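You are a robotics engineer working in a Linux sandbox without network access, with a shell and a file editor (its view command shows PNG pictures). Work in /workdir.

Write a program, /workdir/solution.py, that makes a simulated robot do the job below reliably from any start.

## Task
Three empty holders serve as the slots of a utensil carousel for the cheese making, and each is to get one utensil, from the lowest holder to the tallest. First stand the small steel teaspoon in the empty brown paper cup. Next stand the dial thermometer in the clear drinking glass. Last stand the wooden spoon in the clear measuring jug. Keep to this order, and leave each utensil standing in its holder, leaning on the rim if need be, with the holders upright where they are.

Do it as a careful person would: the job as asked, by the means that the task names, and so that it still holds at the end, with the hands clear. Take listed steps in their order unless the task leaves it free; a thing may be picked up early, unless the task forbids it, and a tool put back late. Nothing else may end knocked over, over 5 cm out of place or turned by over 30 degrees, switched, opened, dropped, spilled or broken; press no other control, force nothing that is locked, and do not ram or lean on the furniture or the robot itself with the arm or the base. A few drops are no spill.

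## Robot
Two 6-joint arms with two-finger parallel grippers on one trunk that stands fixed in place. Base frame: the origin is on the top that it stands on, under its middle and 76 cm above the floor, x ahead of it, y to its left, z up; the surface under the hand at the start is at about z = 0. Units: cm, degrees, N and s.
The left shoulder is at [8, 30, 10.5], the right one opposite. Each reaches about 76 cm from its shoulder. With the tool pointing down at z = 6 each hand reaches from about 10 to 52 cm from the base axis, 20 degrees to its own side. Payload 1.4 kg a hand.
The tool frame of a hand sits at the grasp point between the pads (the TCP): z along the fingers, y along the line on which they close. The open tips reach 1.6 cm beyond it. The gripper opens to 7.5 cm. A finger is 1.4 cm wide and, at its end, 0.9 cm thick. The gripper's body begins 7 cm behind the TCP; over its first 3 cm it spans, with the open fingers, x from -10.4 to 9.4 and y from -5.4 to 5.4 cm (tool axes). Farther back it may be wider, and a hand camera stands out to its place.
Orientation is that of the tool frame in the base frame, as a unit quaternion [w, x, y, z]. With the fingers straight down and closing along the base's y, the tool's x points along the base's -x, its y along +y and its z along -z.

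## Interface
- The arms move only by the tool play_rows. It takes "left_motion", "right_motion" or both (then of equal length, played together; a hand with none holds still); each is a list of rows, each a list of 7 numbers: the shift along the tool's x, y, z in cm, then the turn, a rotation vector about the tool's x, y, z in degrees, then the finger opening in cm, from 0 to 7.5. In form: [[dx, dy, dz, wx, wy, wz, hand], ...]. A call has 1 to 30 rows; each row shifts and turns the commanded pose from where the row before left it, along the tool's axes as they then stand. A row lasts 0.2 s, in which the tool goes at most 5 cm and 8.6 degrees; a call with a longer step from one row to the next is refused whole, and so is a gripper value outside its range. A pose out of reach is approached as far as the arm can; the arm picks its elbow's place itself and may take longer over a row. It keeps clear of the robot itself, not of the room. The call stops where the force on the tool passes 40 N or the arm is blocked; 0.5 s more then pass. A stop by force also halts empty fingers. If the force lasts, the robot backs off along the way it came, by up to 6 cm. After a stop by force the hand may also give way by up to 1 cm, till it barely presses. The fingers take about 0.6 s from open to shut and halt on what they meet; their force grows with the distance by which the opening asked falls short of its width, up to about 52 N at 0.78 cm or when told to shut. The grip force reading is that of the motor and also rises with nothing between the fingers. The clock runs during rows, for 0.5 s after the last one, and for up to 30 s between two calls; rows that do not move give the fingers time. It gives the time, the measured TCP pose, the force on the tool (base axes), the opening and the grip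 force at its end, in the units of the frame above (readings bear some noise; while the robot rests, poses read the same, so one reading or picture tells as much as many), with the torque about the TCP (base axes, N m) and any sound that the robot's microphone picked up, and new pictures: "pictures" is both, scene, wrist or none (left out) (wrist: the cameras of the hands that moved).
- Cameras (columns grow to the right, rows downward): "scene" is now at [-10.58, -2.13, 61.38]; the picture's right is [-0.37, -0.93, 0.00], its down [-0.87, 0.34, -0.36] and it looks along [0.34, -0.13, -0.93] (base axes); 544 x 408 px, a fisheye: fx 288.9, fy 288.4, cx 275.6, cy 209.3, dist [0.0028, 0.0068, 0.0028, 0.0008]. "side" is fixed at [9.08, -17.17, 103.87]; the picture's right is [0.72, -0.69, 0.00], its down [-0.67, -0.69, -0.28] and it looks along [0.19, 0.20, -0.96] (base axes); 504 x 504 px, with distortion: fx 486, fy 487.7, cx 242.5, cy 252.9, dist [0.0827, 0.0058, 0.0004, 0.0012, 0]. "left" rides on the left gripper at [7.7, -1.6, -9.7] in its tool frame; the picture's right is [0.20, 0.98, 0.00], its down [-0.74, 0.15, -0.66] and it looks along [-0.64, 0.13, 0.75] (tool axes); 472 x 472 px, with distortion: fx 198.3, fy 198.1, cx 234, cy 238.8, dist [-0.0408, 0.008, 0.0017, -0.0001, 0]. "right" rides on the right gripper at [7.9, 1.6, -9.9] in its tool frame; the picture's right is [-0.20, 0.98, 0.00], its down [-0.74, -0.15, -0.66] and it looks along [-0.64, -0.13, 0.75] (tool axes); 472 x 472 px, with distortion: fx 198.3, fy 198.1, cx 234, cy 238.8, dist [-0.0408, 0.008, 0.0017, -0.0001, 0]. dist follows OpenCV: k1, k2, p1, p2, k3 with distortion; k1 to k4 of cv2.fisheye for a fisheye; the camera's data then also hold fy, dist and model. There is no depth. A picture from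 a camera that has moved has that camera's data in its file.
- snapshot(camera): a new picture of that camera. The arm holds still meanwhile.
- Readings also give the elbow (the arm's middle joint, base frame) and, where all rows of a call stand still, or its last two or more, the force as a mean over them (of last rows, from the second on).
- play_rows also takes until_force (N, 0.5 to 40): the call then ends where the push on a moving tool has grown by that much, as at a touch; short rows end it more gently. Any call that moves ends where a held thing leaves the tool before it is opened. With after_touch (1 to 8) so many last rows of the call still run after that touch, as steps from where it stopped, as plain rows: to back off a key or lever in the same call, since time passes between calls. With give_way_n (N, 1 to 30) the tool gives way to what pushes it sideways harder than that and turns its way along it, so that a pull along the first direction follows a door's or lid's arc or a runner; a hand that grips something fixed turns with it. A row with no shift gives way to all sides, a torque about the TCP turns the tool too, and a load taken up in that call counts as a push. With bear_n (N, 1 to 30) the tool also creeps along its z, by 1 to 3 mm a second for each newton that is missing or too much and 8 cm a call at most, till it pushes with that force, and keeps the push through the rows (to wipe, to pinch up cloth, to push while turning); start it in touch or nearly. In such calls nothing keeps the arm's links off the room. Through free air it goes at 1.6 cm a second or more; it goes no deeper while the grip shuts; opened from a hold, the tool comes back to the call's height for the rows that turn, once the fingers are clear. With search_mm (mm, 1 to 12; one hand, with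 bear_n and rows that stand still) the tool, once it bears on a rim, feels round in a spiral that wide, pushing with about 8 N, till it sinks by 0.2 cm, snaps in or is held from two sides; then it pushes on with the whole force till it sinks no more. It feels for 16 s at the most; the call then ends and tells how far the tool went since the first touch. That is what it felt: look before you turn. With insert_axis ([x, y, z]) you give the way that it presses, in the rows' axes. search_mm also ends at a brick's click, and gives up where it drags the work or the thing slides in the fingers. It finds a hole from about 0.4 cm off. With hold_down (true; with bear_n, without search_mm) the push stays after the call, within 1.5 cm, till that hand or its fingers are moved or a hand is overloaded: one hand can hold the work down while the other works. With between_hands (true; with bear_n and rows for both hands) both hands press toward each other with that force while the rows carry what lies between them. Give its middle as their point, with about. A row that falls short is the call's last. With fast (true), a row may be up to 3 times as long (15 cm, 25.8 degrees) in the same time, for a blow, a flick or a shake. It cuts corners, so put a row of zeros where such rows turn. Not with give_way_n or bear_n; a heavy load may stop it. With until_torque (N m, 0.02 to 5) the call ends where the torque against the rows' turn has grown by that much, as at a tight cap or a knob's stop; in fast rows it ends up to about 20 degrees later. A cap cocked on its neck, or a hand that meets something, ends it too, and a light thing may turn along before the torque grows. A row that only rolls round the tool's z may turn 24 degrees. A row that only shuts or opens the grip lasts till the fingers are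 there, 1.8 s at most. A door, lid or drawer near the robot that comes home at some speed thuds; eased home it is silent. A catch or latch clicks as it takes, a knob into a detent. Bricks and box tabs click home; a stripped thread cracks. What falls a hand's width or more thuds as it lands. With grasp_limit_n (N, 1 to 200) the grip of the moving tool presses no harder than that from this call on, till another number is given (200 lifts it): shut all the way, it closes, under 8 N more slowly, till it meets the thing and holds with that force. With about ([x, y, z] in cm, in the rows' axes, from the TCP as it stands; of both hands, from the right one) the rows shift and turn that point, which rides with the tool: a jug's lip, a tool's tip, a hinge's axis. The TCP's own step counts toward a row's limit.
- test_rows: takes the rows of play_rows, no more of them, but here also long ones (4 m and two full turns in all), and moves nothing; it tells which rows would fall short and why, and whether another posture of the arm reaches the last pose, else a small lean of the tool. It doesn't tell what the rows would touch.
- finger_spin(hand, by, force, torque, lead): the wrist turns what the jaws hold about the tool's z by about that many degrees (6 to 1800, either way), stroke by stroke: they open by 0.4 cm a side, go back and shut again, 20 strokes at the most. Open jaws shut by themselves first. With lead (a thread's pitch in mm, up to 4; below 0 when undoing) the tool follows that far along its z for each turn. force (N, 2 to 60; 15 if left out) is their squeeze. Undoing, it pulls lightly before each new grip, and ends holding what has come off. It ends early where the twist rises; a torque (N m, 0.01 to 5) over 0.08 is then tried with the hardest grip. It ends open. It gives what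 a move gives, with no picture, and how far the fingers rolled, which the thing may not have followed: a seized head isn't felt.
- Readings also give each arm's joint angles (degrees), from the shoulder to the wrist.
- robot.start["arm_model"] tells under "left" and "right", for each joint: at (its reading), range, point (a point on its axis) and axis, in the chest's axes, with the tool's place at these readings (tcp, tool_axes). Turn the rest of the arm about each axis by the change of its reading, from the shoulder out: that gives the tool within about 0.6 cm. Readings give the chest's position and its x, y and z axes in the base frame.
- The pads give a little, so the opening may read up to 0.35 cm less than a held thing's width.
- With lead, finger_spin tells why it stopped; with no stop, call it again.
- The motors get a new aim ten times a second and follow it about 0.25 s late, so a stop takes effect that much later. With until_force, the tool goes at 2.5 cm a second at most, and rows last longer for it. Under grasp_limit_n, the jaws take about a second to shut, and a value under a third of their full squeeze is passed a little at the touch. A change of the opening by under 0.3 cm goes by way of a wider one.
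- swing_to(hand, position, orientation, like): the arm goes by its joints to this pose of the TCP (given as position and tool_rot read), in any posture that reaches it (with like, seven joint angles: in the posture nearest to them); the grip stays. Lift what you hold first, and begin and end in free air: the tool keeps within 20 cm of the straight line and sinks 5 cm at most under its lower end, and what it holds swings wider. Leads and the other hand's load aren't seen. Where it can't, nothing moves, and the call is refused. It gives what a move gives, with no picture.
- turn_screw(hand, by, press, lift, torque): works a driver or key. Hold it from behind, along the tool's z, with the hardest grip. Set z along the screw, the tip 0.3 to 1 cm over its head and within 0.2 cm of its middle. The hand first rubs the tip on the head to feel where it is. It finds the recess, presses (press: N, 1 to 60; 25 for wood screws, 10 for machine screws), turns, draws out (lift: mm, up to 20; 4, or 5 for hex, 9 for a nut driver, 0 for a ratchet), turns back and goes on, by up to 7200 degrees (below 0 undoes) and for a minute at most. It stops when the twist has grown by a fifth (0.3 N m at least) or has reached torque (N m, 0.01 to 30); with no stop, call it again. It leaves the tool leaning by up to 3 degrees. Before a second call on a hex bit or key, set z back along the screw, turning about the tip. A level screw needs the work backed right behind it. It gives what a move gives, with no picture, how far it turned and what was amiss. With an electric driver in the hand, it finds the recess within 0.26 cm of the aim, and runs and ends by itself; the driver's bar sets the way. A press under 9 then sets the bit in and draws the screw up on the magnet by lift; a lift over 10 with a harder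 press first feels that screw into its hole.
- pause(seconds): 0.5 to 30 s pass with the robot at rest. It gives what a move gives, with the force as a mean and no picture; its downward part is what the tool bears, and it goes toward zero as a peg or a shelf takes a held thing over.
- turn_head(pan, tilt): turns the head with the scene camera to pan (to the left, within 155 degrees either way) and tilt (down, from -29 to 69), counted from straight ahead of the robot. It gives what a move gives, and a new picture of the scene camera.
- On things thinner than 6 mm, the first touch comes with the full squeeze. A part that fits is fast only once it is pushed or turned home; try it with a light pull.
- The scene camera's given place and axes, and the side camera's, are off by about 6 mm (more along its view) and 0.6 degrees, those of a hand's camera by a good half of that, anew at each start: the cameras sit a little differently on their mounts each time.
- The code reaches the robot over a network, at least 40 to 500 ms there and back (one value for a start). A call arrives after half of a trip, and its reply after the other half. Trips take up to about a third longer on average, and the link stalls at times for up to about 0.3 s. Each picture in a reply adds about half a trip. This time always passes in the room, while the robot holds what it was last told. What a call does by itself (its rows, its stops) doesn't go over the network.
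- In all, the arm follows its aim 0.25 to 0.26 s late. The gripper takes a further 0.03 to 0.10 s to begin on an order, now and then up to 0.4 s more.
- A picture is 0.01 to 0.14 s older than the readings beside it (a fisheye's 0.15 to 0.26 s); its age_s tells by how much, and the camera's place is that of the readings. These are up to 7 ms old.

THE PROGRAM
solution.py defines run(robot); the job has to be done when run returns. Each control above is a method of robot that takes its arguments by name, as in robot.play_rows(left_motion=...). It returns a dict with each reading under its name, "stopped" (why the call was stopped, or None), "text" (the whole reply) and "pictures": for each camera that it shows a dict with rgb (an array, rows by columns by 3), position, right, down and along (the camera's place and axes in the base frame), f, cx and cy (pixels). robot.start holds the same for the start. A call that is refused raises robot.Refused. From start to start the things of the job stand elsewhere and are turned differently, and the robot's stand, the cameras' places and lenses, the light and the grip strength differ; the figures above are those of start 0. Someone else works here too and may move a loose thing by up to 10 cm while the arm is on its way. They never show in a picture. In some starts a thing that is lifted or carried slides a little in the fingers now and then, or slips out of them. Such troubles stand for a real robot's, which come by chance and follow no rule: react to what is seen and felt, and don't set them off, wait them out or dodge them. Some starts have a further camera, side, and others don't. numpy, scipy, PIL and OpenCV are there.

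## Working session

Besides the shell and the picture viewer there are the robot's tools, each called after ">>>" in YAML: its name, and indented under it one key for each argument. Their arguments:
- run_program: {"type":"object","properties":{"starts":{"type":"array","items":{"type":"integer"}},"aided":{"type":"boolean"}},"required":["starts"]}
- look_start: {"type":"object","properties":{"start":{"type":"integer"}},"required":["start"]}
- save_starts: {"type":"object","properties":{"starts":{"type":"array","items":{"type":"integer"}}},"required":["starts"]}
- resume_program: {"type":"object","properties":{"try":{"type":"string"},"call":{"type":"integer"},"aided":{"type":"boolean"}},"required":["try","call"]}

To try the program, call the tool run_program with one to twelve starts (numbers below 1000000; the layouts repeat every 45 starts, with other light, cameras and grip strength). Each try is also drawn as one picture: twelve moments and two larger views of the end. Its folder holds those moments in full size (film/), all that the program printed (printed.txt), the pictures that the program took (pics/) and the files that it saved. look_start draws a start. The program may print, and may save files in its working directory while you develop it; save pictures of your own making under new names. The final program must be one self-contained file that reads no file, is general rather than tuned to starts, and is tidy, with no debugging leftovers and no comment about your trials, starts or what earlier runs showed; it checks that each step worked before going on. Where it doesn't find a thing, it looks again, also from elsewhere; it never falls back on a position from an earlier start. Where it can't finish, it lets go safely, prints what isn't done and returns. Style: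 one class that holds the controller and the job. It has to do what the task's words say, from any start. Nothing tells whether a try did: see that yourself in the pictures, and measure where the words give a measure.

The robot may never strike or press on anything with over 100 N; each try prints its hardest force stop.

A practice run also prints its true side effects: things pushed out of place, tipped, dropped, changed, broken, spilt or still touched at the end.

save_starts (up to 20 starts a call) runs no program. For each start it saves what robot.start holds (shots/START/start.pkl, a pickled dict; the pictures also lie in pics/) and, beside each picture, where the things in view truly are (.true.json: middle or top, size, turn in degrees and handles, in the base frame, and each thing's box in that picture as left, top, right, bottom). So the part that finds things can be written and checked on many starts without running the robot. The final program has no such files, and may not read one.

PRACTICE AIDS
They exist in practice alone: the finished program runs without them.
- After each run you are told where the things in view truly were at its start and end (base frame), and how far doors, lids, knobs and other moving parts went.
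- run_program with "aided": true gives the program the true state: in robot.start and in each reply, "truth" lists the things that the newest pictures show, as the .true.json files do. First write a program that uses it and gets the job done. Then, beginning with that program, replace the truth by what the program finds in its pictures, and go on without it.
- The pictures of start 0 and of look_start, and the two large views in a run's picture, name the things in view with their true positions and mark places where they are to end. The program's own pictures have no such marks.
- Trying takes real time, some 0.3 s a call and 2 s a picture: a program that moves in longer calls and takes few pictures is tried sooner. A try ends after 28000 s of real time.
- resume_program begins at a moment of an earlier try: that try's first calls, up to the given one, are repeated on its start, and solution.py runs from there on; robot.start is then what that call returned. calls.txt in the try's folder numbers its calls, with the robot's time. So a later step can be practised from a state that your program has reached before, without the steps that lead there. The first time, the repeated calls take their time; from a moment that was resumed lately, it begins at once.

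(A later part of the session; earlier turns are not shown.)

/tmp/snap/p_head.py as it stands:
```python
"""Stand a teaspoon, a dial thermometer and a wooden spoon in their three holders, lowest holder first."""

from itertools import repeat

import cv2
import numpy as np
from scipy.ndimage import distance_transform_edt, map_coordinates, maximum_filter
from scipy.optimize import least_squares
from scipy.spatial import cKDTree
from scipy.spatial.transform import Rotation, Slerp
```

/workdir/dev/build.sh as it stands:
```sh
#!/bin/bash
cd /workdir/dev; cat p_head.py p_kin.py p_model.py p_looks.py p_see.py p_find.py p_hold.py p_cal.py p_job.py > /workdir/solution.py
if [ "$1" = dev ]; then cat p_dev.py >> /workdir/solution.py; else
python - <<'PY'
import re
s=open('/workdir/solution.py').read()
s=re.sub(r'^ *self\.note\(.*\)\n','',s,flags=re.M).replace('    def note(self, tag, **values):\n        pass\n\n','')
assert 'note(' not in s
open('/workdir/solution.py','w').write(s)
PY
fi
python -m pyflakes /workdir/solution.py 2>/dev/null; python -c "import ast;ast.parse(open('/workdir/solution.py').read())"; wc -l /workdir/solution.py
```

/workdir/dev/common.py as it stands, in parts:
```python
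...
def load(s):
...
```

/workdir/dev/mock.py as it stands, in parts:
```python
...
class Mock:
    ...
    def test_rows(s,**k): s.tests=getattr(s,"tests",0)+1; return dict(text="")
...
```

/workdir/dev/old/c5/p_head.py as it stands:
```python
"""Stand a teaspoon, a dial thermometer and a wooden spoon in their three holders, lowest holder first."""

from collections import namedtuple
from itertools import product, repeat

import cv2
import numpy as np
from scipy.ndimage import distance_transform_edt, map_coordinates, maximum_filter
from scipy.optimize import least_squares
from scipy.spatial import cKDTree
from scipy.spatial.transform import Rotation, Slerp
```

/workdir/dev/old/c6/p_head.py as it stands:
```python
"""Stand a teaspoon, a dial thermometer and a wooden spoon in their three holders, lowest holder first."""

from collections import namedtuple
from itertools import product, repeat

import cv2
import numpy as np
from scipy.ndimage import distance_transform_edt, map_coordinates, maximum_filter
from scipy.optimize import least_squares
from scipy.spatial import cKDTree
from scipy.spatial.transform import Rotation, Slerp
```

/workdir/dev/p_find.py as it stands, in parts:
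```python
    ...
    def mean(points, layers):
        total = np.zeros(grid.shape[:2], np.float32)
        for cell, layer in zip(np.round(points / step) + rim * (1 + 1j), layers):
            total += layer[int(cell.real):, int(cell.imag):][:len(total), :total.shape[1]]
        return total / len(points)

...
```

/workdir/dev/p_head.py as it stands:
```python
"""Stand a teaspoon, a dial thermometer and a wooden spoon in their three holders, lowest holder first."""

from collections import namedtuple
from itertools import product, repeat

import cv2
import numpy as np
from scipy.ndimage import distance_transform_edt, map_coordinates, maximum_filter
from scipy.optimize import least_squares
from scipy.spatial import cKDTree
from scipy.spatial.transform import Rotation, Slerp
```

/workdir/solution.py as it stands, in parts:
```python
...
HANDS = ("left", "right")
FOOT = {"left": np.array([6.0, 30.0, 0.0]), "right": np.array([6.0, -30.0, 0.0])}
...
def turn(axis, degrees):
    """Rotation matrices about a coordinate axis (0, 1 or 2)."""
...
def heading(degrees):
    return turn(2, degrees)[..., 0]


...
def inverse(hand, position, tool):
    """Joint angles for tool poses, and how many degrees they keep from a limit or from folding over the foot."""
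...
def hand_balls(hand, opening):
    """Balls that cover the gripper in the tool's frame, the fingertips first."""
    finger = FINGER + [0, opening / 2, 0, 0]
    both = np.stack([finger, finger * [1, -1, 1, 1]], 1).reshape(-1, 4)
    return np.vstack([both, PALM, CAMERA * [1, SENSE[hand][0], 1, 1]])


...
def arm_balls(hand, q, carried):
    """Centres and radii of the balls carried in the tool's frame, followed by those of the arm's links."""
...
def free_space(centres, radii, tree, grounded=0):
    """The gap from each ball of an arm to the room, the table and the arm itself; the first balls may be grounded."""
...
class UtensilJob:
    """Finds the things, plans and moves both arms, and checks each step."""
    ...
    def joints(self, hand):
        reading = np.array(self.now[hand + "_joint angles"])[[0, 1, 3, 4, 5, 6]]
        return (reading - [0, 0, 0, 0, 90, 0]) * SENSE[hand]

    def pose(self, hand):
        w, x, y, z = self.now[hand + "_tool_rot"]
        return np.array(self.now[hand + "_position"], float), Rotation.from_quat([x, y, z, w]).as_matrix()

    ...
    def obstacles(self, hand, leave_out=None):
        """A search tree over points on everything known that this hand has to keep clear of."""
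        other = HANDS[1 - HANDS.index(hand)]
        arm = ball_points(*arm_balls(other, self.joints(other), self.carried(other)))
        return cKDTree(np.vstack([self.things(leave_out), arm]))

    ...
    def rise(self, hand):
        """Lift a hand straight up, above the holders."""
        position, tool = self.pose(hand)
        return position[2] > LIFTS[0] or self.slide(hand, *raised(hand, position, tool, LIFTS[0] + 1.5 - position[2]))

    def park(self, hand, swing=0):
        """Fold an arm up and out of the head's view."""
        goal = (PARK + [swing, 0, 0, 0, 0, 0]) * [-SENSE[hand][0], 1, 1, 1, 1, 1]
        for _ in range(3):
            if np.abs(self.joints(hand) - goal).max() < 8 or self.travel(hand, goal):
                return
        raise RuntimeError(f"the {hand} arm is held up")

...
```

>>> run_program:
  starts: [155,156,157,158,159,160,161,162,163,164,165,166]
  aided: true

```text
start 155: the program ran to its end; ended at 321 s after 123 calls; force stops 0; side effects: none; picture: runs/037_start155/film.png
truly, at the start (base frame, cm): teaspoon middle [16.1, -3.2, 0.7], turned 88.0 degrees; paper cup middle [37.0, -13.0, 4.0], turned -90.0 degrees; dial thermometer middle [37.8, 18.1, 0.6], turned 88.0 degrees; drinking glass middle [48.2, 2.7, 5.6], turned -105.0 degrees; wooden spoon middle [23.9, 23.1, 0.8], turned 106.0 degrees; measuring jug middle [51.0, 19.9, 7.3], turned -76.0 degrees; paper cup of salt middle [38.1, -29.7, 4.0], turned 10.0 degrees; dough scraper middle [52.7, -22.4, 0.6], turned 90.0 degrees; ricotta basket middle [52.0, 43.5, 3.6], turned -90.0 degrees; hob plus button middle [45.6, -47.7, 3.8], slid to -0.0 (shut 0.0, open 0.2); steel dish middle [32.7, -46.5, 1.6], turned -90.0 degrees;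 dough scraper middle [51.1, -18.2, 0.9], turned -93.0 degrees; hob minus button middle [49.6, -47.7, 3.8], slid to -0.0 (shut 0.0, open 0.2); ricotta basket middle [65.0, 44.0, 3.6], turned -73.0 degrees; skimmer middle [33.8, -59.6, 2.0], turned -86.0 degrees; ladle middle [31.5, 67.0, 4.4], turned -88.0 degrees
truly, at the end (base frame, cm): teaspoon middle [37.4, -14.6, 5.7], turned 105.0 degrees; paper cup middle [37.0, -13.0, 4.0], turned -90.0 degrees; dial thermometer middle [48.9, -1.1, 11.1], turned 102.0 degrees; drinking glass middle [48.2, 2.7, 5.6], turned -105.0 degrees; wooden spoon middle [59.8, 27.6, 12.9], turned -166.0 degrees; measuring jug middle [56.4, 25.3, 7.3], turned -75.0 degrees
truly, parts that move: hob plus button slides from 0 (shut) to 2 (open) mm: -0 at the start, -0 to -0 on the way, -0 at the end; hob minus button slides from 0 (shut) to 2 (open) mm: -0 at the start, -0 to -0 on the way, -0 at the end; hob power button slides from 0 (shut) to 2 (open) mm: -0 at the start, -0 to -0 on the way, -0 at the end
disturbed 110.8 ['pape', 'drin', 'meas', 'dial'] [0.09 0.14 1.17 0.02]
STOP 234.7  wooden spoon 4.0
clock 320.9 cpu 104

start 156: the program ran to its end; ended at 340 s after 154 calls; force stops 0; side effects: none; picture: runs/037_start156/film.png
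truly, at the start (base frame, cm): teaspoon middle [21.7, -38.5, 0.7], turned -158.0 degrees; paper cup middle [37.0, -33.0, 4.0], turned -90.0 degrees; dial thermometer middle [38.5, -15.4, 0.6], turned -90.0 degrees; drinking glass middle [52.2, -24.9, 5.6], turned 94.0 degrees; wooden spoon middle [20.2, -6.6, 0.8], turned 45.0 degrees; measuring jug middle [49.8, 1.5, 7.3], turned 93.0 degrees; ladle middle [31.5, 47.0, 4.4], turned -88.0 degrees; ricotta basket middle [52.0, 23.5, 3.6], turned -90.0 degrees; steel dish middle [32.7, -66.5, 1.6], turned -90.0 degrees; paper cup of salt middle [38.1, -49.7, 4.0], turned 10.0 degrees; colander middle [57.0, 45.0, 6.3], turned -70.0 degrees; ricotta basket middle [65.0, 24.0, 3.6], turned -73.0 degrees; skimmer middle [33.8, -79.6, 2.0], turned -86.0 degrees; hob plus button middle [45.6, -67.7, 3.8], slid to -0.0 (shut 0.0, open 0.2); cheesecloth middle [10.1, 47.9, 0.0]; dough scraper middle [52.7, -42.4, 0.6], turned 90.0 degrees
truly, at the end (base frame, cm): teaspoon middle [38.1, -32.3, 5.6], turned -162.0 degrees; paper cup middle [37.0, -33.0, 4.0], turned -90.0 degrees; dial thermometer middle [50.1, -21.5, 11.1], turned -61.0 degrees; drinking glass middle [52.2, -24.9, 5.6], turned 94.0 degrees; wooden spoon middle [50.3, -4.4, 12.5], turned 87.0 degrees; measuring jug middle [49.8, 1.5, 7.3], turned 93.0 degrees
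truly, parts that move: hob plus button slides from 0 (shut) to 2 (open) mm: -0 at the start, -0 to -0 on the way, -0 at the end; hob minus button slides from 0 (shut) to 2 (open) mm: -0 at the start, -0 to -0 on the way, -0 at the end
clock 340.1 cpu 117

start 157: the program ran to its end; ended at 433 s after 312 calls; force stops 1, the hardest at 54 N; side effects: none; picture: runs/037_start157/film.png
truly, at the start (base frame, cm): teaspoon middle [14.2, -5.0, 0.7], turned 132.0 degrees; paper cup middle [32.0, -18.0, 4.0], turned -90.0 degrees; dial thermometer middle [33.5, -0.4, 0.6], turned -90.0 degrees; drinking glass middle [46.4, -6.5, 5.6], turned 40.0 degrees; wooden spoon middle [20.2, 21.4, 0.8], turned 96.0 degrees; measuring jug middle [46.2, 12.4, 7.3], turned 104.0 degrees; paper cup of salt middle [33.1, -34.7, 4.0], turned 10.0 degrees; ricotta basket middle [47.0, 38.5, 3.6], turned -90.0 degrees; dough scraper middle [47.7, -27.4, 0.6], turned 90.0 degrees; dough scraper middle [46.1, -23.2, 0.9], turned -93.0 degrees; ricotta basket middle [60.0, 39.0, 3.6], turned -73.0 degrees; hob plus button middle [40.6, -52.7, 3.8], slid to -0.0 (shut 0.0, open 0.2); hob minus button middle [44.6, -52.7, 3.8], slid to -0.0 (shut 0.0, open 0.2); steel dish middle [27.7, -51.5, 1.6], turned -90.0 degrees; egg middle [66.1, -36.5, 3.3], turned 23.0 degrees; ladle middle [26.5, 62.0, 4.4], turned -88.0 degrees
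truly, at the end (base frame, cm): teaspoon middle [28.5, -19.8, 5.8], turned 63.0 degrees; paper cup middle [28.9, -17.8, 4.0], turned -90.0 degrees; dial thermometer middle [50.1, -6.8, 11.2], turned -178.0 degrees; drinking glass middle [46.1, -6.5, 5.6], turned 40.0 degrees; wooden spoon middle [47.5, 6.6, 12.5], turned 110.0 degrees; measuring jug middle [46.2, 12.4, 7.3], turned 104.0 degrees
truly, parts that move: hob plus button slides from 0 (shut) to 2 (open) mm: -0 at the start, -0 to -0 on the way, -0 at the end; hob minus button slides from 0 (shut) to 2 (open) mm: -0 at the start, -0 to -0 on the way, -0 at the end; hob power button slides from 0 (shut) to 2 (open) mm: -0 at the start, -0 to -0 on the way, -0 at the end
STOP 67.9  teaspoon 3.4
disturbed 110.3 ['pape', 'drin', 'meas', 'teas'] [1.8  0.21 0.04 0.02]
STOP 154.0  the force on the tool passed its limit  None 3.78
clock 433.2 cpu 155

start 158: the program ran to its end; ended at 228 s after 96 calls; force stops 0; side effects: none; picture: runs/037_start158/film.png
truly, at the start (base frame, cm): teaspoon middle [19.6, -44.0, 0.7], turned -156.0 degrees; paper cup middle [37.0, -33.0, 4.0], turned -90.0 degrees; dial thermometer middle [38.5, -15.4, 0.6], turned -90.0 degrees; drinking glass middle [47.9, -14.7, 5.6], turned 1.0 degrees; wooden spoon middle [17.4, -7.1, 0.8], turned 107.0 degrees; measuring jug middle [45.7, 7.4, 7.3], turned -157.0 degrees; ladle middle [31.5, 47.0, 4.4], turned -88.0 degrees; ricotta basket middle [52.0, 23.5, 3.6], turned -90.0 degrees; steel dish middle [32.7, -66.5, 1.6], turned -90.0 degrees; paper cup of salt middle [38.1, -49.7, 4.0], turned 10.0 degrees; colander middle [57.0, 45.0, 6.3], turned -70.0 degrees; ricotta basket middle [65.0,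 24.0, 3.6], turned -73.0 degrees; skimmer middle [33.8, -79.6, 2.0], turned -86.0 degrees; hob plus button middle [45.6, -67.7, 3.8], slid to -0.0 (shut 0.0, open 0.2); hob minus button middle [49.6, -67.7, 3.8], slid to -0.0 (shut 0.0, open 0.2); cheesecloth middle [10.1, 47.9, 0.0]
truly, at the end (base frame, cm): teaspoon middle [38.2, -32.7, 5.6], turned -173.0 degrees; paper cup middle [37.0, -33.0, 4.0], turned -90.0 degrees; dial thermometer middle [51.8, -14.7, 11.1], turned -178.0 degrees; drinking glass middle [47.9, -14.7, 5.6], turned 1.0 degrees; wooden spoon middle [47.5, 3.2, 14.3], turned 103.0 degrees; measuring jug middle [45.7, 7.4, 7.3], turned -157.0 degrees
truly, parts that move: hob plus button slides from 0 (shut) to 2 (open) mm: -0 at the start, -0 to -0 on the way, -0 at the end; hob minus button slides from 0 (shut) to 2 (open) mm: -0 at the start, -0 to -0 on the way, -0 at the end; hob power button slides from 0 (shut) to 2 (open) mm: -0 at the start, -0 to -0 on the way, -0 at the end
clock 228.2 cpu 80

start 159: the program ran to its end; ended at 240 s after 101 calls; force stops 0; side effects: none; picture: runs/037_start159/film.png
truly, at the start (base frame, cm): teaspoon middle [11.9, -8.1, 0.7], turned -74.0 degrees; paper cup middle [27.8, -18.2, 4.0], turned 70.0 degrees; dial thermometer middle [31.3, 11.3, 0.6], turned -86.0 degrees; drinking glass middle [47.0, -8.4, 5.6], turned -68.0 degrees; wooden spoon middle [24.0, 10.0, 0.8], turned -90.0 degrees; measuring jug middle [43.2, 9.8, 7.3], turned -96.0 degrees; paper cup of salt middle [33.1, -34.7, 4.0], turned 10.0 degrees; dough scraper middle [47.7, -27.4, 0.6], turned 90.0 degrees; ricotta basket middle [47.0, 38.5, 3.6], turned -90.0 degrees; dough scraper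 middle [46.1, -23.2, 0.9], turned -93.0 degrees; ricotta basket middle [60.0, 39.0, 3.6], turned -73.0 degrees; hob plus button middle [40.6, -52.7, 3.8], slid to -0.0 (shut 0.0, open 0.2); hob minus button middle [44.6, -52.7, 3.8], slid to -0.0 (shut 0.0, open 0.2); steel dish middle [27.7, -51.5, 1.6], turned -90.0 degrees; ladle middle [26.5, 62.0, 4.4], turned -88.0 degrees; paper cup of eggs middle [68.3, -37.8, 3.7], turned -70.0 degrees
truly, at the end (base frame, cm): teaspoon middle [28.8, -16.8, 5.7], turned -125.0 degrees; paper cup middle [27.8, -18.2, 4.0], turned 70.0 degrees; dial thermometer middle [50.9, -7.8, 11.1], turned -170.0 degrees; drinking glass middle [47.0, -8.4, 5.6], turned -68.0 degrees; wooden spoon middle [39.2, 8.5, 14.6], turned 31.0 degrees; measuring jug middle [43.2, 9.8, 7.3], turned -96.0 degrees
truly, parts that move: hob plus button slides from 0 (shut) to 2 (open) mm: -0 at the start, -0 to -0 on the way, -0 at the end; hob minus button slides from 0 (shut) to 2 (open) mm: -0 at the start, -0 to -0 on the way, -0 at the end
clock 240.0 cpu 93

start 160: the program ran to its end; ended at 48 s after 95 calls; force stops 0; side effects: none; picture: runs/037_start160/film.png
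truly, at the start (base frame, cm): teaspoon middle [5.9, -15.3, 0.7], turned 116.0 degrees; paper cup middle [27.0, -18.0, 4.0], turned -90.0 degrees; dial thermometer middle [28.5, -0.4, 0.6], turned -90.0 degrees; drinking glass middle [41.4, 0.9, 5.6], turned 21.0 degrees; wooden spoon middle [6.0, 12.3, 0.8], turned 180.0 degrees; measuring jug middle [41.4, 19.5, 7.3], turned 99.0 degrees; dough scraper middle [42.7, -27.4, 0.6], turned 90.0 degrees; dough scraper middle [41.1, -23.2, 0.9], turned -93.0 degrees; paper cup of salt middle [28.1, -34.7, 4.0], turned 10.0 degrees; ricotta basket middle [42.0, 38.5, 3.6], turned -90.0 degrees; egg middle [61.1, -36.5, 3.3], turned 23.0 degrees; hob minus button middle [39.6, -52.7, 3.8], slid to -0.0 (shut 0.0, open 0.2); hob plus button middle [35.6, -52.7, 3.8], slid to -0.0 (shut 0.0, open 0.2); paper cup of eggs middle [63.3, -37.8, 3.7], turned -70.0 degrees; ricotta basket middle [55.0, 39.0, 3.6], turned -73.0 degrees; ladle middle [21.5, 62.0, 4.4], turned -88.0 degrees
truly, at the end (base frame, cm): teaspoon middle [5.9, -15.3, 0.7], turned 116.0 degrees; paper cup middle [27.0, -18.0, 4.0], turned -90.0 degrees; dial thermometer middle [28.5, -0.4, 0.6], turned -90.0 degrees; drinking glass middle [41.4, 0.9, 5.6], turned 21.0 degrees; wooden spoon middle [6.0, 12.3, 0.8], turned 180.0 degrees; measuring jug middle [41.4, 19.5, 7.3], turned 99.0 degrees
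truly, parts that move: hob minus button slides from 0 (shut) to 2 (open) mm: -0 at the start, -0 to -0 on the way, -0 at the end; hob plus button slides from 0 (shut) to 2 (open) mm: -0 at the start, -0 to -0 on the way, -0 at the end; hob power button slides from 0 (shut) to 2 (open) mm: -0 at the start, -0 to -0 on the way, -0 at the end
Stopped: no hand can bring the teaspoon into the paper cup.
Not done: the teaspoon does not stand in the paper cup.
Not done: the dial thermometer does not stand in the drinking glass.
Not done: the wooden spoon does not stand in the measuring jug.
clock 28.1 cpu 28

start 161: the program ran to its end; ended at 316 s after 144 calls; force stops 0; side effects: none; picture: runs/037_start161/film.png
truly, at the start (base frame, cm): teaspoon middle [18.0, 7.7, 0.7], turned -87.0 degrees; paper cup middle [32.0, 12.0, 4.0], turned -90.0 degrees; dial thermometer middle [33.5, 29.6, 0.6], turned -90.0 degrees; drinking glass middle [46.2, 25.2, 5.6], turned -82.0 degrees; wooden spoon middle [11.4, 47.2, 0.8], turned 37.0 degrees; measuring jug middle [37.0, 51.8, 7.3], turned 90.0 degrees; hob plus button middle [40.6, -22.7, 3.8], slid to -0.0 (shut 0.0, open 0.2); hob minus button middle [44.6, -22.7, 3.8], slid to -0.0 (shut 0.0, open 0.2); steel dish middle [27.7, -21.5, 1.6], turned -90.0 degrees; skimmer middle [28.8, -34.6, 2.0], turned -86.0 degrees; paper cup of salt middle [33.1, -4.7, 4.0], turned 10.0 degrees; hob power button middle [59.0, -22.7, 3.8], slid to -0.0 (shut 0.0, open 0.2); dough scraper middle [46.1, 6.8, 0.9], turned -93.0 degrees; stock pot middle [49.8, -43.1, 13.6], turned -90.0 degrees; induction hob middle [49.8, -40.5, 3.0], turned -90.0 degrees; dough scraper middle [47.7, 2.6, 0.6], turned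 90.0 degrees
truly, at the end (base frame, cm): teaspoon middle [10.7, 18.9, 0.8], turned -102.0 degrees; paper cup middle [32.0, 12.0, 4.0], turned -90.0 degrees; dial thermometer middle [33.5, 29.6, 0.6], turned -90.0 degrees; drinking glass middle [46.2, 25.2, 5.6], turned -82.0 degrees; wooden spoon middle [11.4, 47.2, 0.8], turned 37.0 degrees; measuring jug middle [37.0, 51.8, 7.3], turned 90.0 degrees
truly, parts that move: hob plus button slides from 0 (shut) to 2 (open) mm: -0 at the start, -0 to -0 on the way, -0 at the end; hob minus button slides from 0 (shut) to 2 (open) mm: -0 at the start, -0 to -0 on the way, -0 at the end; hob power button slides from 0 (shut) to 2 (open) mm: -0 at the start, -0 to -0 on the way, -0 at the end
disturbed 96.3 ['pape', 'drin', 'meas', 'teas'] [0.09 0.02 0.01 0.85]
STOP 292.9  teaspoon 3.41
Stopped: no hand can bring the teaspoon into the paper cup.
Not done: the teaspoon does not stand in the paper cup.
Not done: the dial thermometer does not stand in the drinking glass.
Not done: the wooden spoon does not stand in the measuring jug.
clock 299.2 cpu 129

start 162: the program ran to its end; ended at 455 s after 230 calls; force stops 0; side effects: none; picture: runs/037_start162/film.png
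truly, at the start (base frame, cm): teaspoon middle [23.3, -22.8, 0.7], turned -41.0 degrees; paper cup middle [37.0, -23.0, 4.0], turned -90.0 degrees; dial thermometer middle [38.5, -5.4, 0.6], turned -90.0 degrees; drinking glass middle [51.3, -7.2, 5.6], turned -1.0 degrees; wooden spoon middle [22.3, 12.4, 0.8], turned -49.0 degrees; measuring jug middle [50.5, 11.7, 7.3], turned -73.0 degrees; paper cup of salt middle [38.1, -39.7, 4.0], turned 10.0 degrees; ricotta basket middle [52.0, 33.5, 3.6], turned -90.0 degrees; dough scraper middle [51.1, -28.2, 0.9], turned -93.0 degrees; dough scraper middle [52.7, -32.4, 0.6], turned 90.0 degrees; ladle middle [31.5, 57.0, 4.4], turned -88.0 degrees; ricotta basket middle [65.0, 34.0, 3.6], turned -73.0 degrees; hob plus button middle [45.6, -57.7, 3.8], slid to -0.0 (shut 0.0, open 0.2); steel dish middle [32.7, -56.5, 1.6], turned -90.0 degrees; hob minus button middle [49.6, -57.7, 3.8], slid to -0.0 (shut 0.0, open 0.2); colander middle [57.0, 55.0, 6.3], turned -70.0 degrees
truly, at the end (base frame, cm): teaspoon middle [38.2, -22.7, 5.6], turned -154.0 degrees; paper cup middle [37.0, -23.1, 4.0], turned -90.0 degrees; dial thermometer middle [53.6, -10.5, 11.0], turned 129.0 degrees; drinking glass middle [51.3, -7.2, 5.6], turned -1.0 degrees; wooden spoon middle [51.3, 9.5, 12.9], turned 108.0 degrees; measuring jug middle [50.5, 11.7, 7.3], turned -72.0 degrees
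truly, parts that move: hob plus button slides from 0 (shut) to 2 (open) mm: -0 at the start, -0 to -0 on the way, -0 at the end; hob minus button slides from 0 (shut) to 2 (open) mm: -0 at the start, -0 to -0 on the way, -0 at the end; hob power button slides from 0 (shut) to 2 (open) mm: -0 at the start, -0 to -0 on the way, -0 at the end
STOP 111.0  teaspoon 3.41
clock 455.2 cpu 148

start 163: the program ran to its end; ended at 316 s after 151 calls; force stops 0; side effects: none; picture: runs/037_start163/film.png
truly, at the start (base frame, cm): teaspoon middle [17.4, -19.4, 0.7], turned -174.0 degrees; paper cup middle [32.0, -18.0, 4.0], turned -90.0 degrees; dial thermometer middle [33.5, -0.4, 0.6], turned -90.0 degrees; drinking glass middle [45.1, 4.6, 5.6], turned -119.0 degrees; wooden spoon middle [21.8, 14.5, 0.8], turned 71.0 degrees; measuring jug middle [43.0, 21.5, 7.3], turned 1.0 degrees; paper cup of salt middle [33.1, -34.7, 4.0], turned 10.0 degrees; dough scraper middle [47.7, -27.4, 0.6], turned 90.0 degrees; dough scraper middle [46.1, -23.2, 0.9], turned -93.0 degrees; ricotta basket middle [47.0, 38.5, 3.6], turned -90.0 degrees; hob plus button middle [40.6, -52.7, 3.8], slid to -0.0 (shut 0.0, open 0.2); hob minus button middle [44.6, -52.7, 3.8], slid to -0.0 (shut 0.0, open 0.2); ricotta basket middle [60.0, 39.0, 3.6], turned -73.0 degrees; steel dish middle [27.7, -51.5, 1.6], turned -90.0 degrees; egg middle [66.1, -36.5, 3.3], turned 23.0 degrees; ladle middle [26.5, 62.0, 4.4], turned -88.0 degrees
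truly, at the end (base frame, cm): teaspoon middle [32.6, -17.0, 5.6], turned -125.0 degrees; paper cup middle [32.0, -18.0, 4.0], turned -90.0 degrees; dial thermometer middle [49.0, 5.2, 11.1], turned -168.0 degrees; drinking glass middle [45.1, 4.6, 5.6], turned -119.0 degrees; wooden spoon middle [41.9, 17.7, 12.9], turned 97.0 degrees; measuring jug middle [43.1, 21.5, 7.3], turned 1.0 degrees
truly, parts that move: hob plus button slides from 0 (shut) to 2 (open) mm: -0 at the start, -0 to -0 on the way, -0 at the end; hob minus button slides from 0 (shut) to 2 (open) mm: -0 at the start, -0 to -0 on the way, -0 at the end; dial turns from 0 (shut) to 355 (open) degrees: 0 at the start, 0 to 0 on the way, 0 at the end
clock 316.1 cpu 112

start 164: the program ran to its end; ended at 362 s after 125 calls; force stops 0; side effects: none; picture: runs/037_start164/film.png
truly, at the start (base frame, cm): teaspoon middle [18.7, -14.0, 0.7], turned -148.0 degrees; paper cup middle [37.0, -13.0, 4.0], turned -90.0 degrees; dial thermometer middle [38.5, 4.6, 0.6], turned -90.0 degrees; drinking glass middle [54.4, 3.3, 5.6], turned -87.0 degrees; wooden spoon middle [21.6, 11.5, 0.8], turned 136.0 degrees; measuring jug middle [48.0, 18.5, 7.3], turned -90.0 degrees; paper cup of salt middle [38.1, -29.7, 4.0], turned 10.0 degrees; dough scraper middle [52.7, -22.4, 0.6], turned 90.0 degrees; hob plus button middle [45.6, -47.7, 3.8], slid to -0.0 (shut 0.0, open 0.2); ricotta basket middle [52.0, 43.5, 3.6], turned -90.0 degrees; steel dish middle [32.7, -46.5, 1.6], turned -90.0 degrees; hob minus button middle [49.6, -47.7, 3.8], slid to -0.0 (shut 0.0, open 0.2); dough scraper middle [51.1, -18.2, 0.9], turned -93.0 degrees; skimmer middle [33.8, -59.6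, 2.0], turned -86.0 degrees; ricotta basket middle [65.0, 44.0, 3.6], turned -73.0 degrees; hob power button middle [64.0, -47.7, 3.8], slid to -0.0 (shut 0.0, open 0.2)
truly, at the end (base frame, cm): teaspoon middle [37.4, -14.2, 5.6], turned 115.0 degrees; paper cup middle [37.0, -13.0, 4.0], turned -90.0 degrees; dial thermometer middle [57.7, 1.0, 11.1], turned 148.0 degrees; drinking glass middle [54.4, 3.3, 5.6], turned -87.0 degrees; wooden spoon middle [48.2, 16.2, 12.9], turned 88.0 degrees; measuring jug middle [48.0, 18.6, 7.3], turned -90.0 degrees
truly, parts that move: hob plus button slides from 0 (shut) to 2 (open) mm: -0 at the start, -0 to -0 on the way, -0 at the end; hob minus button slides from 0 (shut) to 2 (open) mm: -0 at the start, -0 to -0 on the way, -0 at the end; hob power button slides from 0 (shut) to 2 (open) mm: -0 at the start, -0 to -0 on the way, -0 at the end; dial turns from 0 (shut) to 355 (open) degrees: 0 at the start, 0 to 0 on the way, 0 at the end
disturbed 134.0 ['dial'] [0.67]
clock 362.0 cpu 114

start 165: the program ran to its end; ended at 374 s after 147 calls; force stops 0; side effects: none; picture: runs/037_start165/film.png
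truly, at the start (base frame, cm): teaspoon middle [20.5, 17.0, 0.7], turned -131.0 degrees; paper cup middle [37.0, 27.0, 4.0], turned -90.0 degrees; dial thermometer middle [38.5, 44.6, 0.6], turned -90.0 degrees; drinking glass middle [51.5, 40.0, 5.6], turned -173.0 degrees; wooden spoon middle [18.7, 48.1, 0.8], turned -147.0 degrees; measuring jug middle [44.8, 66.1, 7.3], turned -2.0 degrees; dough scraper middle [51.1, 21.8, 0.9], turned -93.0 degrees; paper cup of salt middle [38.1, 10.3, 4.0], turned 10.0 degrees; dough scraper middle [52.7, 17.6, 0.6], turned 90.0 degrees; skimmer middle [33.8, -19.6, 2.0], turned -86.0 degrees; stock pot middle [54.8, -28.1, 13.6], turned -90.0 degrees; induction hob middle [54.8, -25.5, 3.0], turned -90.0 degrees; steel dish middle [32.7, -6.5, 1.6], turned -90.0 degrees; hob plus button middle [45.6, -7.7, 3.8], slid to -0.0 (shut 0.0, open 0.2); egg middle [71.1, 8.5, 3.3], turned 23.0 degrees; hob minus button middle [49.6, -7.7, 3.8], slid to -0.0 (shut 0.0, open 0.2)
truly, at the end (base frame, cm): teaspoon middle [37.6, 25.7, 5.6], turned 145.0 degrees; paper cup middle [37.0, 27.0, 4.0], turned -90.0 degrees; dial thermometer middle [54.3, 37.3, 11.1], turned 137.0 degrees; drinking glass middle [51.5, 40.0, 5.6], turned -173.0 degrees; wooden spoon middle [43.5, 62.3, 12.9], turned 88.0 degrees; measuring jug middle [44.8, 66.1, 7.3], turned -2.0 degrees; stock pot middle [54.8, -28.1, 13.6], turned -90.0 degrees
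truly, parts that move: hob plus button slides from 0 (shut) to 2 (open) mm: -0 at the start, -0 to -0 on the way, -0 at the end; hob minus button slides from 0 (shut) to 2 (open) mm: -0 at the start, -0 to -0 on the way, -0 at the end
STOP 221.2  dial thermometer 3.36
clock 373.4 cpu 148

start 166: the program ran to its end; ended at 308 s after 111 calls; force stops 0; side effects: none; picture: runs/037_start166/film.png
truly, at the start (base frame, cm): teaspoon middle [25.0, 16.2, 0.7], turned 75.0 degrees; paper cup middle [37.0, 27.0, 4.0], turned -90.0 degrees; dial thermometer middle [38.5, 44.6, 0.6], turned -90.0 degrees; drinking glass middle [52.7, 40.3, 5.6], turned 172.0 degrees; wooden spoon middle [17.2, 54.6, 0.8], turned 139.0 degrees; measuring jug middle [52.1, 61.9, 7.3], turned -91.0 degrees; dough scraper middle [51.1, 21.8, 0.9], turned -93.0 degrees; paper cup of salt middle [38.1, 10.3, 4.0], turned 10.0 degrees; dough scraper middle [52.7, 17.6, 0.6], turned 90.0 degrees; skimmer middle [33.8, -19.6, 2.0], turned -86.0 degrees; stock pot middle [54.8, -28.1, 13.6], turned -90.0 degrees; induction hob middle [54.8, -25.5, 3.0], turned -90.0 degrees; steel dish middle [32.7, -6.5, 1.6], turned -90.0 degrees; hob plus button middle [45.6, -7.7, 3.8], slid to -0.0 (shut 0.0, open 0.2); egg middle [71.1, 8.5, 3.3], turned 23.0 degrees; hob minus button middle [49.6, -7.7, 3.8], slid to -0.0 (shut 0.0, open 0.2)
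truly, at the end (base frame, cm): teaspoon middle [37.7, 25.9, 5.6], turned 107.0 degrees; paper cup middle [37.0, 27.0, 4.0], turned -90.0 degrees; dial thermometer middle [53.1, 36.4, 11.1], turned 98.0 degrees; drinking glass middle [52.7, 40.3, 5.6], turned 172.0 degrees; wooden spoon middle [53.1, 59.6, 13.1], turned 87.0 degrees; measuring jug middle [52.1, 61.9, 7.3], turned -91.0 degrees
truly, parts that move: hob plus button slides from 0 (shut) to 2 (open) mm: -0 at the start, -0 to -0 on the way, -0 at the end; hob minus button slides from 0 (shut) to 2 (open) mm: -0 at the start, -0 to -0 on the way, -0 at the end
clock 307.8 cpu 111
```

```bash
cd /workdir/dev; python an.py 115 0 200 | cut -c1-200| head -30; echo; python an.py 161 | cut -c1-220; echo; cat /workdir/runs/037_start160/calls.txt | sed -n '20,30p' | cut -c1-400
```

```text
 s0.1/1 s0.2/0
2 14 begin
3 15 clear_ pap 0.98(0.2) dri 0.94(0.4) mea 1.04(0.1) woo 1.08(0.3) dia 0.98(0.1) tea 0.78(0.1)
10 27 clear_ pap 1.06(0.2) dri 0.98(0.4) mea 1.03(0.3) woo 1.09(0.1) dia 1.01(0.0) tea 0.82(0.1) | c9.5 (6.3 0.0 11.8)
18 40 come_d sh0.05,0.06,0.06,0.14 s0.3/0
21 44 come_d sh0.03,0.04,0.12,0.07 lu 0.85 a-1.1 l-0.8 y1 s1.4/0
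25 48 come_d sh0.02,0.03,0.26,0.13 lu 0.20 a-2.2 l2.3 y1 s0.3/1
29 58 clear_ pap 1.07(0.2) dri 0.98(0.4) mea 1.03(0.3) woo 1.07(0.4) dia 1.02(0.0) tea 1.05(0.1) | c4.5 (1.1 0.0 6.1)
37 71 come_d sh0.29,0.03,0.03,0.00 s0.3/0
40 76 come_d sh0.10,0.24,0.04,0.04 lu 1.18 a-0.4 l0.4 y-2 s0.1/1
44 81 come_d sh0.07,0.04,0.04,-0.04 lu 1.11 a-0.6 l-0.0 y0 s0.1/0 s0.1/0 T!1.6/0
50 88 pick_u sh0.01 GRIP r teas w0.48 d[-0.3 -0.   0.1] s0.2/0 s0.1/1
55 101 come_d w0.49 tiperr [-1.2  0.2  3.5] sh0.06,0.22,0.04 s0.2/0
58 106 come_d w0.49 tiperr [-0.  -0.3  0.4] sh0.03,0.54,0.06 s0.2/1
61 116 clear_ w0.49 tiperr [-12.2   0.   -5.1] pap 1.06(0.2) dri 1.00(0.4) mea 1.03(0.2) woo 1.07(0.8) dia 1.00(0.1) iinf
68 124 come_d w0.49 tiperr [-0.9  0.   3.1] sh0.07,0.07,0.15 s0.2/0
71 128 come_d w0.49 tiperr [-0.  -0.3  0.5] sh0.02,0.02,0.18 s0.2/0
74 131 come_d w0.49 tiperr [-0.  -0.3  0.6] sh0.04,0.28,0.15 s0.2/0 T!1.8/0 s0.3/1
79 146 clear_ pap 1.07(0.2) dri 0.99(0.4) mea 1.04(0.3) STAND -0.0 az-31/31.0 z[-0.3, 1.8] woo 1.08(1.6) dia 1.04(0.0) tea 1.06(0.2) | c4.0 (0.6 0.0 4.9)
88 160 come_d sh0.07,0.25,0.19,0.02 s0.3/0
91 164 come_d sh0.07,0.23,0.19,0.02 lu 1.02 a-0.5 l0.1 y-2 s0.2/0
95 169 come_d sh0.03,0.02,0.18,0.16 lu 1.06 a-0.3 l0.0 y1 s0.1/1 s0.2/0 T!1.8/1
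101 177 pick_u sh0.04 GRIP r teas w0.68 d[-0.1 -0.1  0.2] s0.4/1 s0.2/0
106 190 come_d w0.68 tiperr [-0.2 -0.5  2.5] sh0.06,0.26,0.24 s0.0/0
109 194 come_d w0.68 tiperr [0.1 0.2 0.7] sh0.06,0.25,0.17 s0.2/0
112 198 come_d w0.68 tiperr [0.  0.2 0.7] sh0.07,0.04,0.19

 s0.2/0 s0.1/0
2 14 begin
3 15 clear_ pap 0.99(0.2) dri 0.89(0.7) mea 0.75(0.6) woo 0.55
8 26 other_ woo 0.63
10 31 other_ woo 0.51
12 40 other_ woo 0.60
14 49 other_ woo 0.50 woo 0.28
17 60 clear_ dia 1.05(0.4) tea 1.06(0.2)
20 66 clear_ pap 0.98(0.2) dri 0.87(0.7) mea 0.80(0.7) woo 0.56
25 73 other_ woo 0.58
27 78 clear_ dia 0.96(0.4) tea 1.04(0.1) | c2.0 (0.0 0.1 2.0)
31 88 come_d sh0.06,0.09,0.02,0.03 s0.2/1
34 92 come_d sh0.09,0.02,0.02,0.10 lu 0.88 a-1.1 l1.6 y-1 s0.1/0
38 96 come_d sh0.09,0.02,0.01,0.85 s0.2/0
41 105 clear_ pap 0.98(0.2) dri 0.87(0.7) mea 0.78(0.8) woo 0.65 dia 0.95(0.4) tea 1.02(0.1) | c7.7 (4.0 0.1 9.3)
49 122 come_d sh0.15,0.12,0.01,0.06 s0.1/1
52 126 come_d sh0.15,0.23,0.02,0.08 lu 0.90 a-0.8 l1.7 y-3 s0.2/0
56 130 come_d sh0.33,0.13,0.04,0.18 lu 0.74 a-0.8 l-0.3 y0 s0.2/0 s0.9/2 T!3.2/3 T!3.5/3 s0.5/1
64 145 clear_ pap 0.99(0.2) dri 0.88(0.7) mea 0.77(0.8) woo 0.55
69 152 other_ woo 0.54
71 158 other_ woo 0.53
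73 167 other_ woo 0.58
75 177 clear_ dia 0.99(0.5) tea 0.99(0.2) | c7.9 (4.4 0.1 11.9)
79 191 come_d sh0.25,0.11,0.02,-0.01 s0.2/1
82 195 come_d sh0.18,0.02,0.03,0.00 lu 0.75 a1.5 l0.5 y0 s0.2/1
86 200 come_d sh0.18,0.04,0.01,0.04 lu 0.82 a1.2 l0.2 y-1 s0.1/0 s0.1/0 T!1.5/0
92 208 pick_u sh0.11 GRIP r teas w0.57 d[-0.3  0.2 -0. ] s0.5/1 s0.3/0
102 220 come_d w0.19 tiperr [-3.4  0.2  8.2] sh0.12,0.14,0.03 s0.1/0
107 224 come_d w0.19 tiperr [-3.3  0.3  8.3] sh0.08,0.01,0.04 s0.2/0
112 227 come_d w0.19 tiperr [-0.  -0.3  4.8] sh0.05,0.02,0.02 s0.2/0 T!2.1/0 s0.2/0
121 240 clear_ pap 0.92(0.2) dri 0.91(0.7) mea 0.78(0.8) STAND -0.0 az15/-104.0 z[-0.3, 1.8] woo 0.57
127 248 other_ woo 0.57
129 254 clear_ dia 1.00(0.6) tea 0.90(0.1) | c1.8 (0.0 0.1 1.8)
133 267 come_d sh0.11,0.06,0.02,-0.01 s0.3/0
136 272 come_d sh0.11,0.02,0.01,0.05 lu 1.08 a-1.6 l-0.3 y-2 s0.2/1
140 276 come_d sh0.14,0.03,0.01,0.08 lu 1.01 a-1.4 l0.1 y0 s0.1/0 s0.2/0 T!1.2/1
146 283 pick_u sh0.05 GRIP l teas w0.16 d[-0.3 -0.3 -0.5] s0.4/1 s!0.2/0
156 299 clear_ pap 0.93(0.2) dri 0.89(0.6) mea 0.81(0.7) STAND -0.0 az18/-102.0 z[-0.3, 1.9] woo 0.59 dia 1.00(0.5) tea 0.91(0.2) | cinf (inf 0.1 inf)

20 36.5 s test_rows
21 36.6 s test_rows
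22 36.7 s test_rows
23 36.9 s test_rows
24 37.0 s test_rows
25 37.1 s test_rows
26 37.2 s test_rows
27 37.5 s test_rows
28 37.6 s test_rows
29 37.7 s test_rows
30 37.8 s test_rows
```

View /workdir/runs/037_start161/film.png

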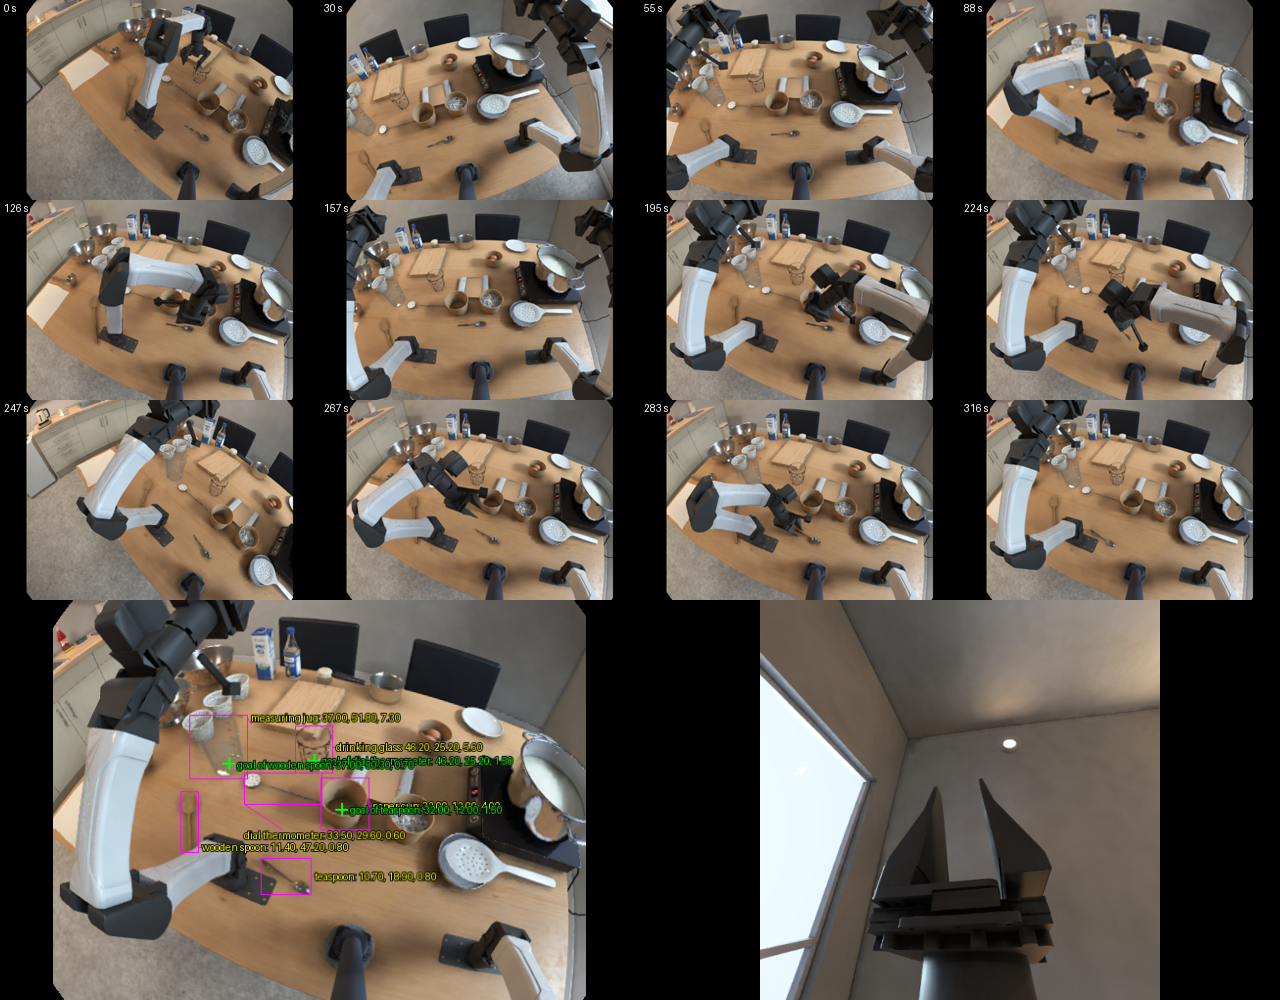

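```bash
cd /workdir/dev; python - <<'EOF'
import pickle,collections,re
out,texts=pickle.load(open('/workdir/runs/035_start0/probe.pkl','rb'))
c=collections.Counter(re.sub(r'[-\d.]+','#',t) for t in texts)
for t,n in c.most_common(8): print(n,t[:600],'\n')
print([t for t in texts if 'no clear' in t][0])
EOF
cat > x10.py <<'EOF'


def run(robot):
    import pickle
    job = UtensilJob(robot)
    for hand in HANDS:
        job.rise(hand); job.park(hand)
    rng = np.random.default_rng(2); out = []
    trees = {h: job.obstacles(h) for h in HANDS}
    while len(out) < 1500:
        k = len(out) % 5
        hand = "left" if k == 3 else "right"
        if k < 4:
            p = FOOT["right"] + rng.uniform(7, 21) * heading(rng.uniform(-100, 110))
        else:
            p = rng.uniform(6, 18) * heading(rng.uniform(-90, 90))
        p[2] = 0.8
        for _ in range(200):
            a = rng.uniform(0, 360)
            tool = turn(2, a) @ turn(1, 180 - rng.uniform(0, 55)) @ turn(2, rng.uniform(0, 360))
            opening = rng.choice([0.0, 3.4, 5.5])
            q, m = inverse(hand, p, tool)
            if m > 2 and free_space(*arm_balls(hand, q, hand_balls(hand, opening)), trees[hand], 12).min() > 0:
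                break
        else:
            continue
        here, axes = job.pose(hand)
        row = [*(p - here) @ axes, *Rotation.from_matrix(axes.T @ tool).as_rotvec(degrees=True), opening]
        out.append((hand, p, tool, opening, robot.test_rows(**{hand + "_motion": [row]})["text"]))
    pickle.dump((out, {h: job.joints(h) for h in HANDS}), open("probe.pkl", "wb"))
EOF
./build.sh; cat x10.py >> ../solution.py
```

```text
63 left hand would fall short: row # (row #: the arm would meet the robot's body; short by # cm and # degrees; no clear posture reaches the last pose from here) 

39 right hand would fall short: row # (row #: the arm would meet the robot's body; short by # cm and # degrees; no clear posture reaches the last pose from here) 

35 right hand would fall short: row # (row #: joint # at its end (# is at the shoulder); short by # cm and # degrees; no clear posture reaches the last pose from here) 

34 right hand would fall short: row # (row #: the arm would meet the robot's body; short by # cm and # degrees; no clear posture reaches the last pose from here; it does with the tool turned by [#, #, #] degrees about the base axes) 

32 every row is in reach 

16 left hand would fall short: row # (row #: the arm would meet the robot's body; short by # cm and # degrees; no clear posture reaches the last pose from here; it does with the tool turned by [#, #, #] degrees about the base axes) 

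6 right hand would fall short: row # (row #: the arm would meet the robot's body; short by # cm and # degrees; another posture of the arm reaches the last pose) 

5 left hand would fall short: row # (row #: joint # at its end (# is at the shoulder); short by # cm and # degrees; no clear posture reaches the last pose from here) 

right hand would fall short: row 1 (row 1: the arm would meet the robot's body; short by 3.6 cm and 7.0 degrees; no clear posture reaches the last pose from here; it does with the tool turned by [-15.0, -2.0, -2.0] degrees about the base axes)
1369 /workdir/solution.py
```

>>> run_program:
  starts: [0]
  aided: true

```text
start 0: the program ran to its end; ended at 141 s after 1504 calls; force stops 0; side effects: none; picture: runs/038_start0/film.png
truly, at the start (base frame, cm): teaspoon middle [10.0, -9.9, 0.7], turned 56.0 degrees; paper cup middle [29.7, -16.7, 4.0], turned 24.0 degrees; dial thermometer middle [31.9, 15.3, 0.6], turned 85.0 degrees; drinking glass middle [45.0, -9.2, 5.6], turned -170.0 degrees; wooden spoon middle [21.4, 8.0, 0.8], turned -100.0 degrees; measuring jug middle [45.1, 10.3, 7.3], turned 98.0 degrees; paper cup of salt middle [33.1, -34.7, 4.0], turned 10.0 degrees; dough scraper middle [47.7, -27.4, 0.6], turned 90.0 degrees; ricotta basket middle [47.0, 38.5, 3.6], turned -90.0 degrees; dough scraper middle [46.1, -23.2, 0.9], turned -93.0 degrees; ricotta basket middle [60.0, 39.0, 3.6], turned -73.0 degrees; hob plus button middle [40.6, -52.7, 3.8], slid to -0.0 (shut 0.0, open 0.2); hob minus button middle [44.6, -52.7, 3.8], slid to -0.0 (shut 0.0, open 0.2); steel dish middle [27.7, -51.5, 1.6], turned -90.0 degrees; ladle middle [26.5, 62.0, 4.4], turned -88.0 degrees; hob power button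 middle [59.0, -52.7, 3.8], slid to -0.0 (shut 0.0, open 0.2)
truly, at the end (base frame, cm): teaspoon middle [10.0, -9.9, 0.7], turned 56.0 degrees; paper cup middle [29.7, -16.7, 4.0], turned 24.0 degrees; dial thermometer middle [31.9, 15.3, 0.6], turned 85.0 degrees; drinking glass middle [45.0, -9.2, 5.6], turned -170.0 degrees; wooden spoon middle [21.4, 8.0, 0.8], turned -100.0 degrees; measuring jug middle [45.1, 10.3, 7.3], turned 98.0 degrees
truly, parts that move: hob plus button slides from 0 (shut) to 2 (open) mm: -0 at the start, -0 to -0 on the way, -0 at the end; hob minus button slides from 0 (shut) to 2 (open) mm: -0 at the start, -0 to -0 on the way, -0 at the end; hob power button slides from 0 (shut) to 2 (open) mm: -0 at the start, -0 to -0 on the way, -0 at the end
```

```bash
cd /workdir/dev; cat > q12.py <<'EOF'
from an import *
import matplotlib; 
EOF
python -c "import matplotlib" 2>&1; cat > q12.py <<'EOF'
from an import *
out,park=pickle.load(open('/workdir/runs/038_start0/probe.pkl','rb'))
ok=np.array(['no clear' not in o[4] for o in out]); P=np.array([o[1] for o in out]); T=np.array([o[2] for o in out]); op=np.array([o[3] for o in out]); H=np.array([o[0] for o in out])
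k=np.arange(len(out))%5
print(ok.mean(),[ok[k==i].mean() for i in range(5)])
img=np.full((900,700,3),255,np.uint8)
def px(p): return int(350-p[1]*-10+250) if 0 else (int((20-p[1])*10),int((35-p[0])*14))
img=np.full((720,1100,3),255,np.uint8)
def px(p): return (int((22-p[1])*14),int((32-p[0])*14))
for p,o,h in zip(P,ok,H): cv2.circle(img,px(p),3 if h=='right' else 5,(0,160,0) if o else (0,0,255),-1 if h=='right' else 1)
for c in (FOOT['right'],np.zeros(3)):
    for r in (5,10,15): cv2.circle(img,px(c),r*14,(150,150,150),1)
cv2.imwrite('/tmp/q12.png',img)
for o in (0,3.4,5.5): print(o,ok[(op==o)&(k<4)].mean())
EOF
python q12.py
```

```text
Traceback (most recent call last):
  File "<string>", line 1, in <module>
    import matplotlib
ModuleNotFoundError: No module named 'matplotlib'
0.5013333333333333 [np.float64(0.55), np.float64(0.46), np.float64(0.55), np.float64(0.43666666666666665), np.float64(0.51)]
0 0.5364705882352941
3.4 0.5235457063711911
5.5 0.4396135265700483
```

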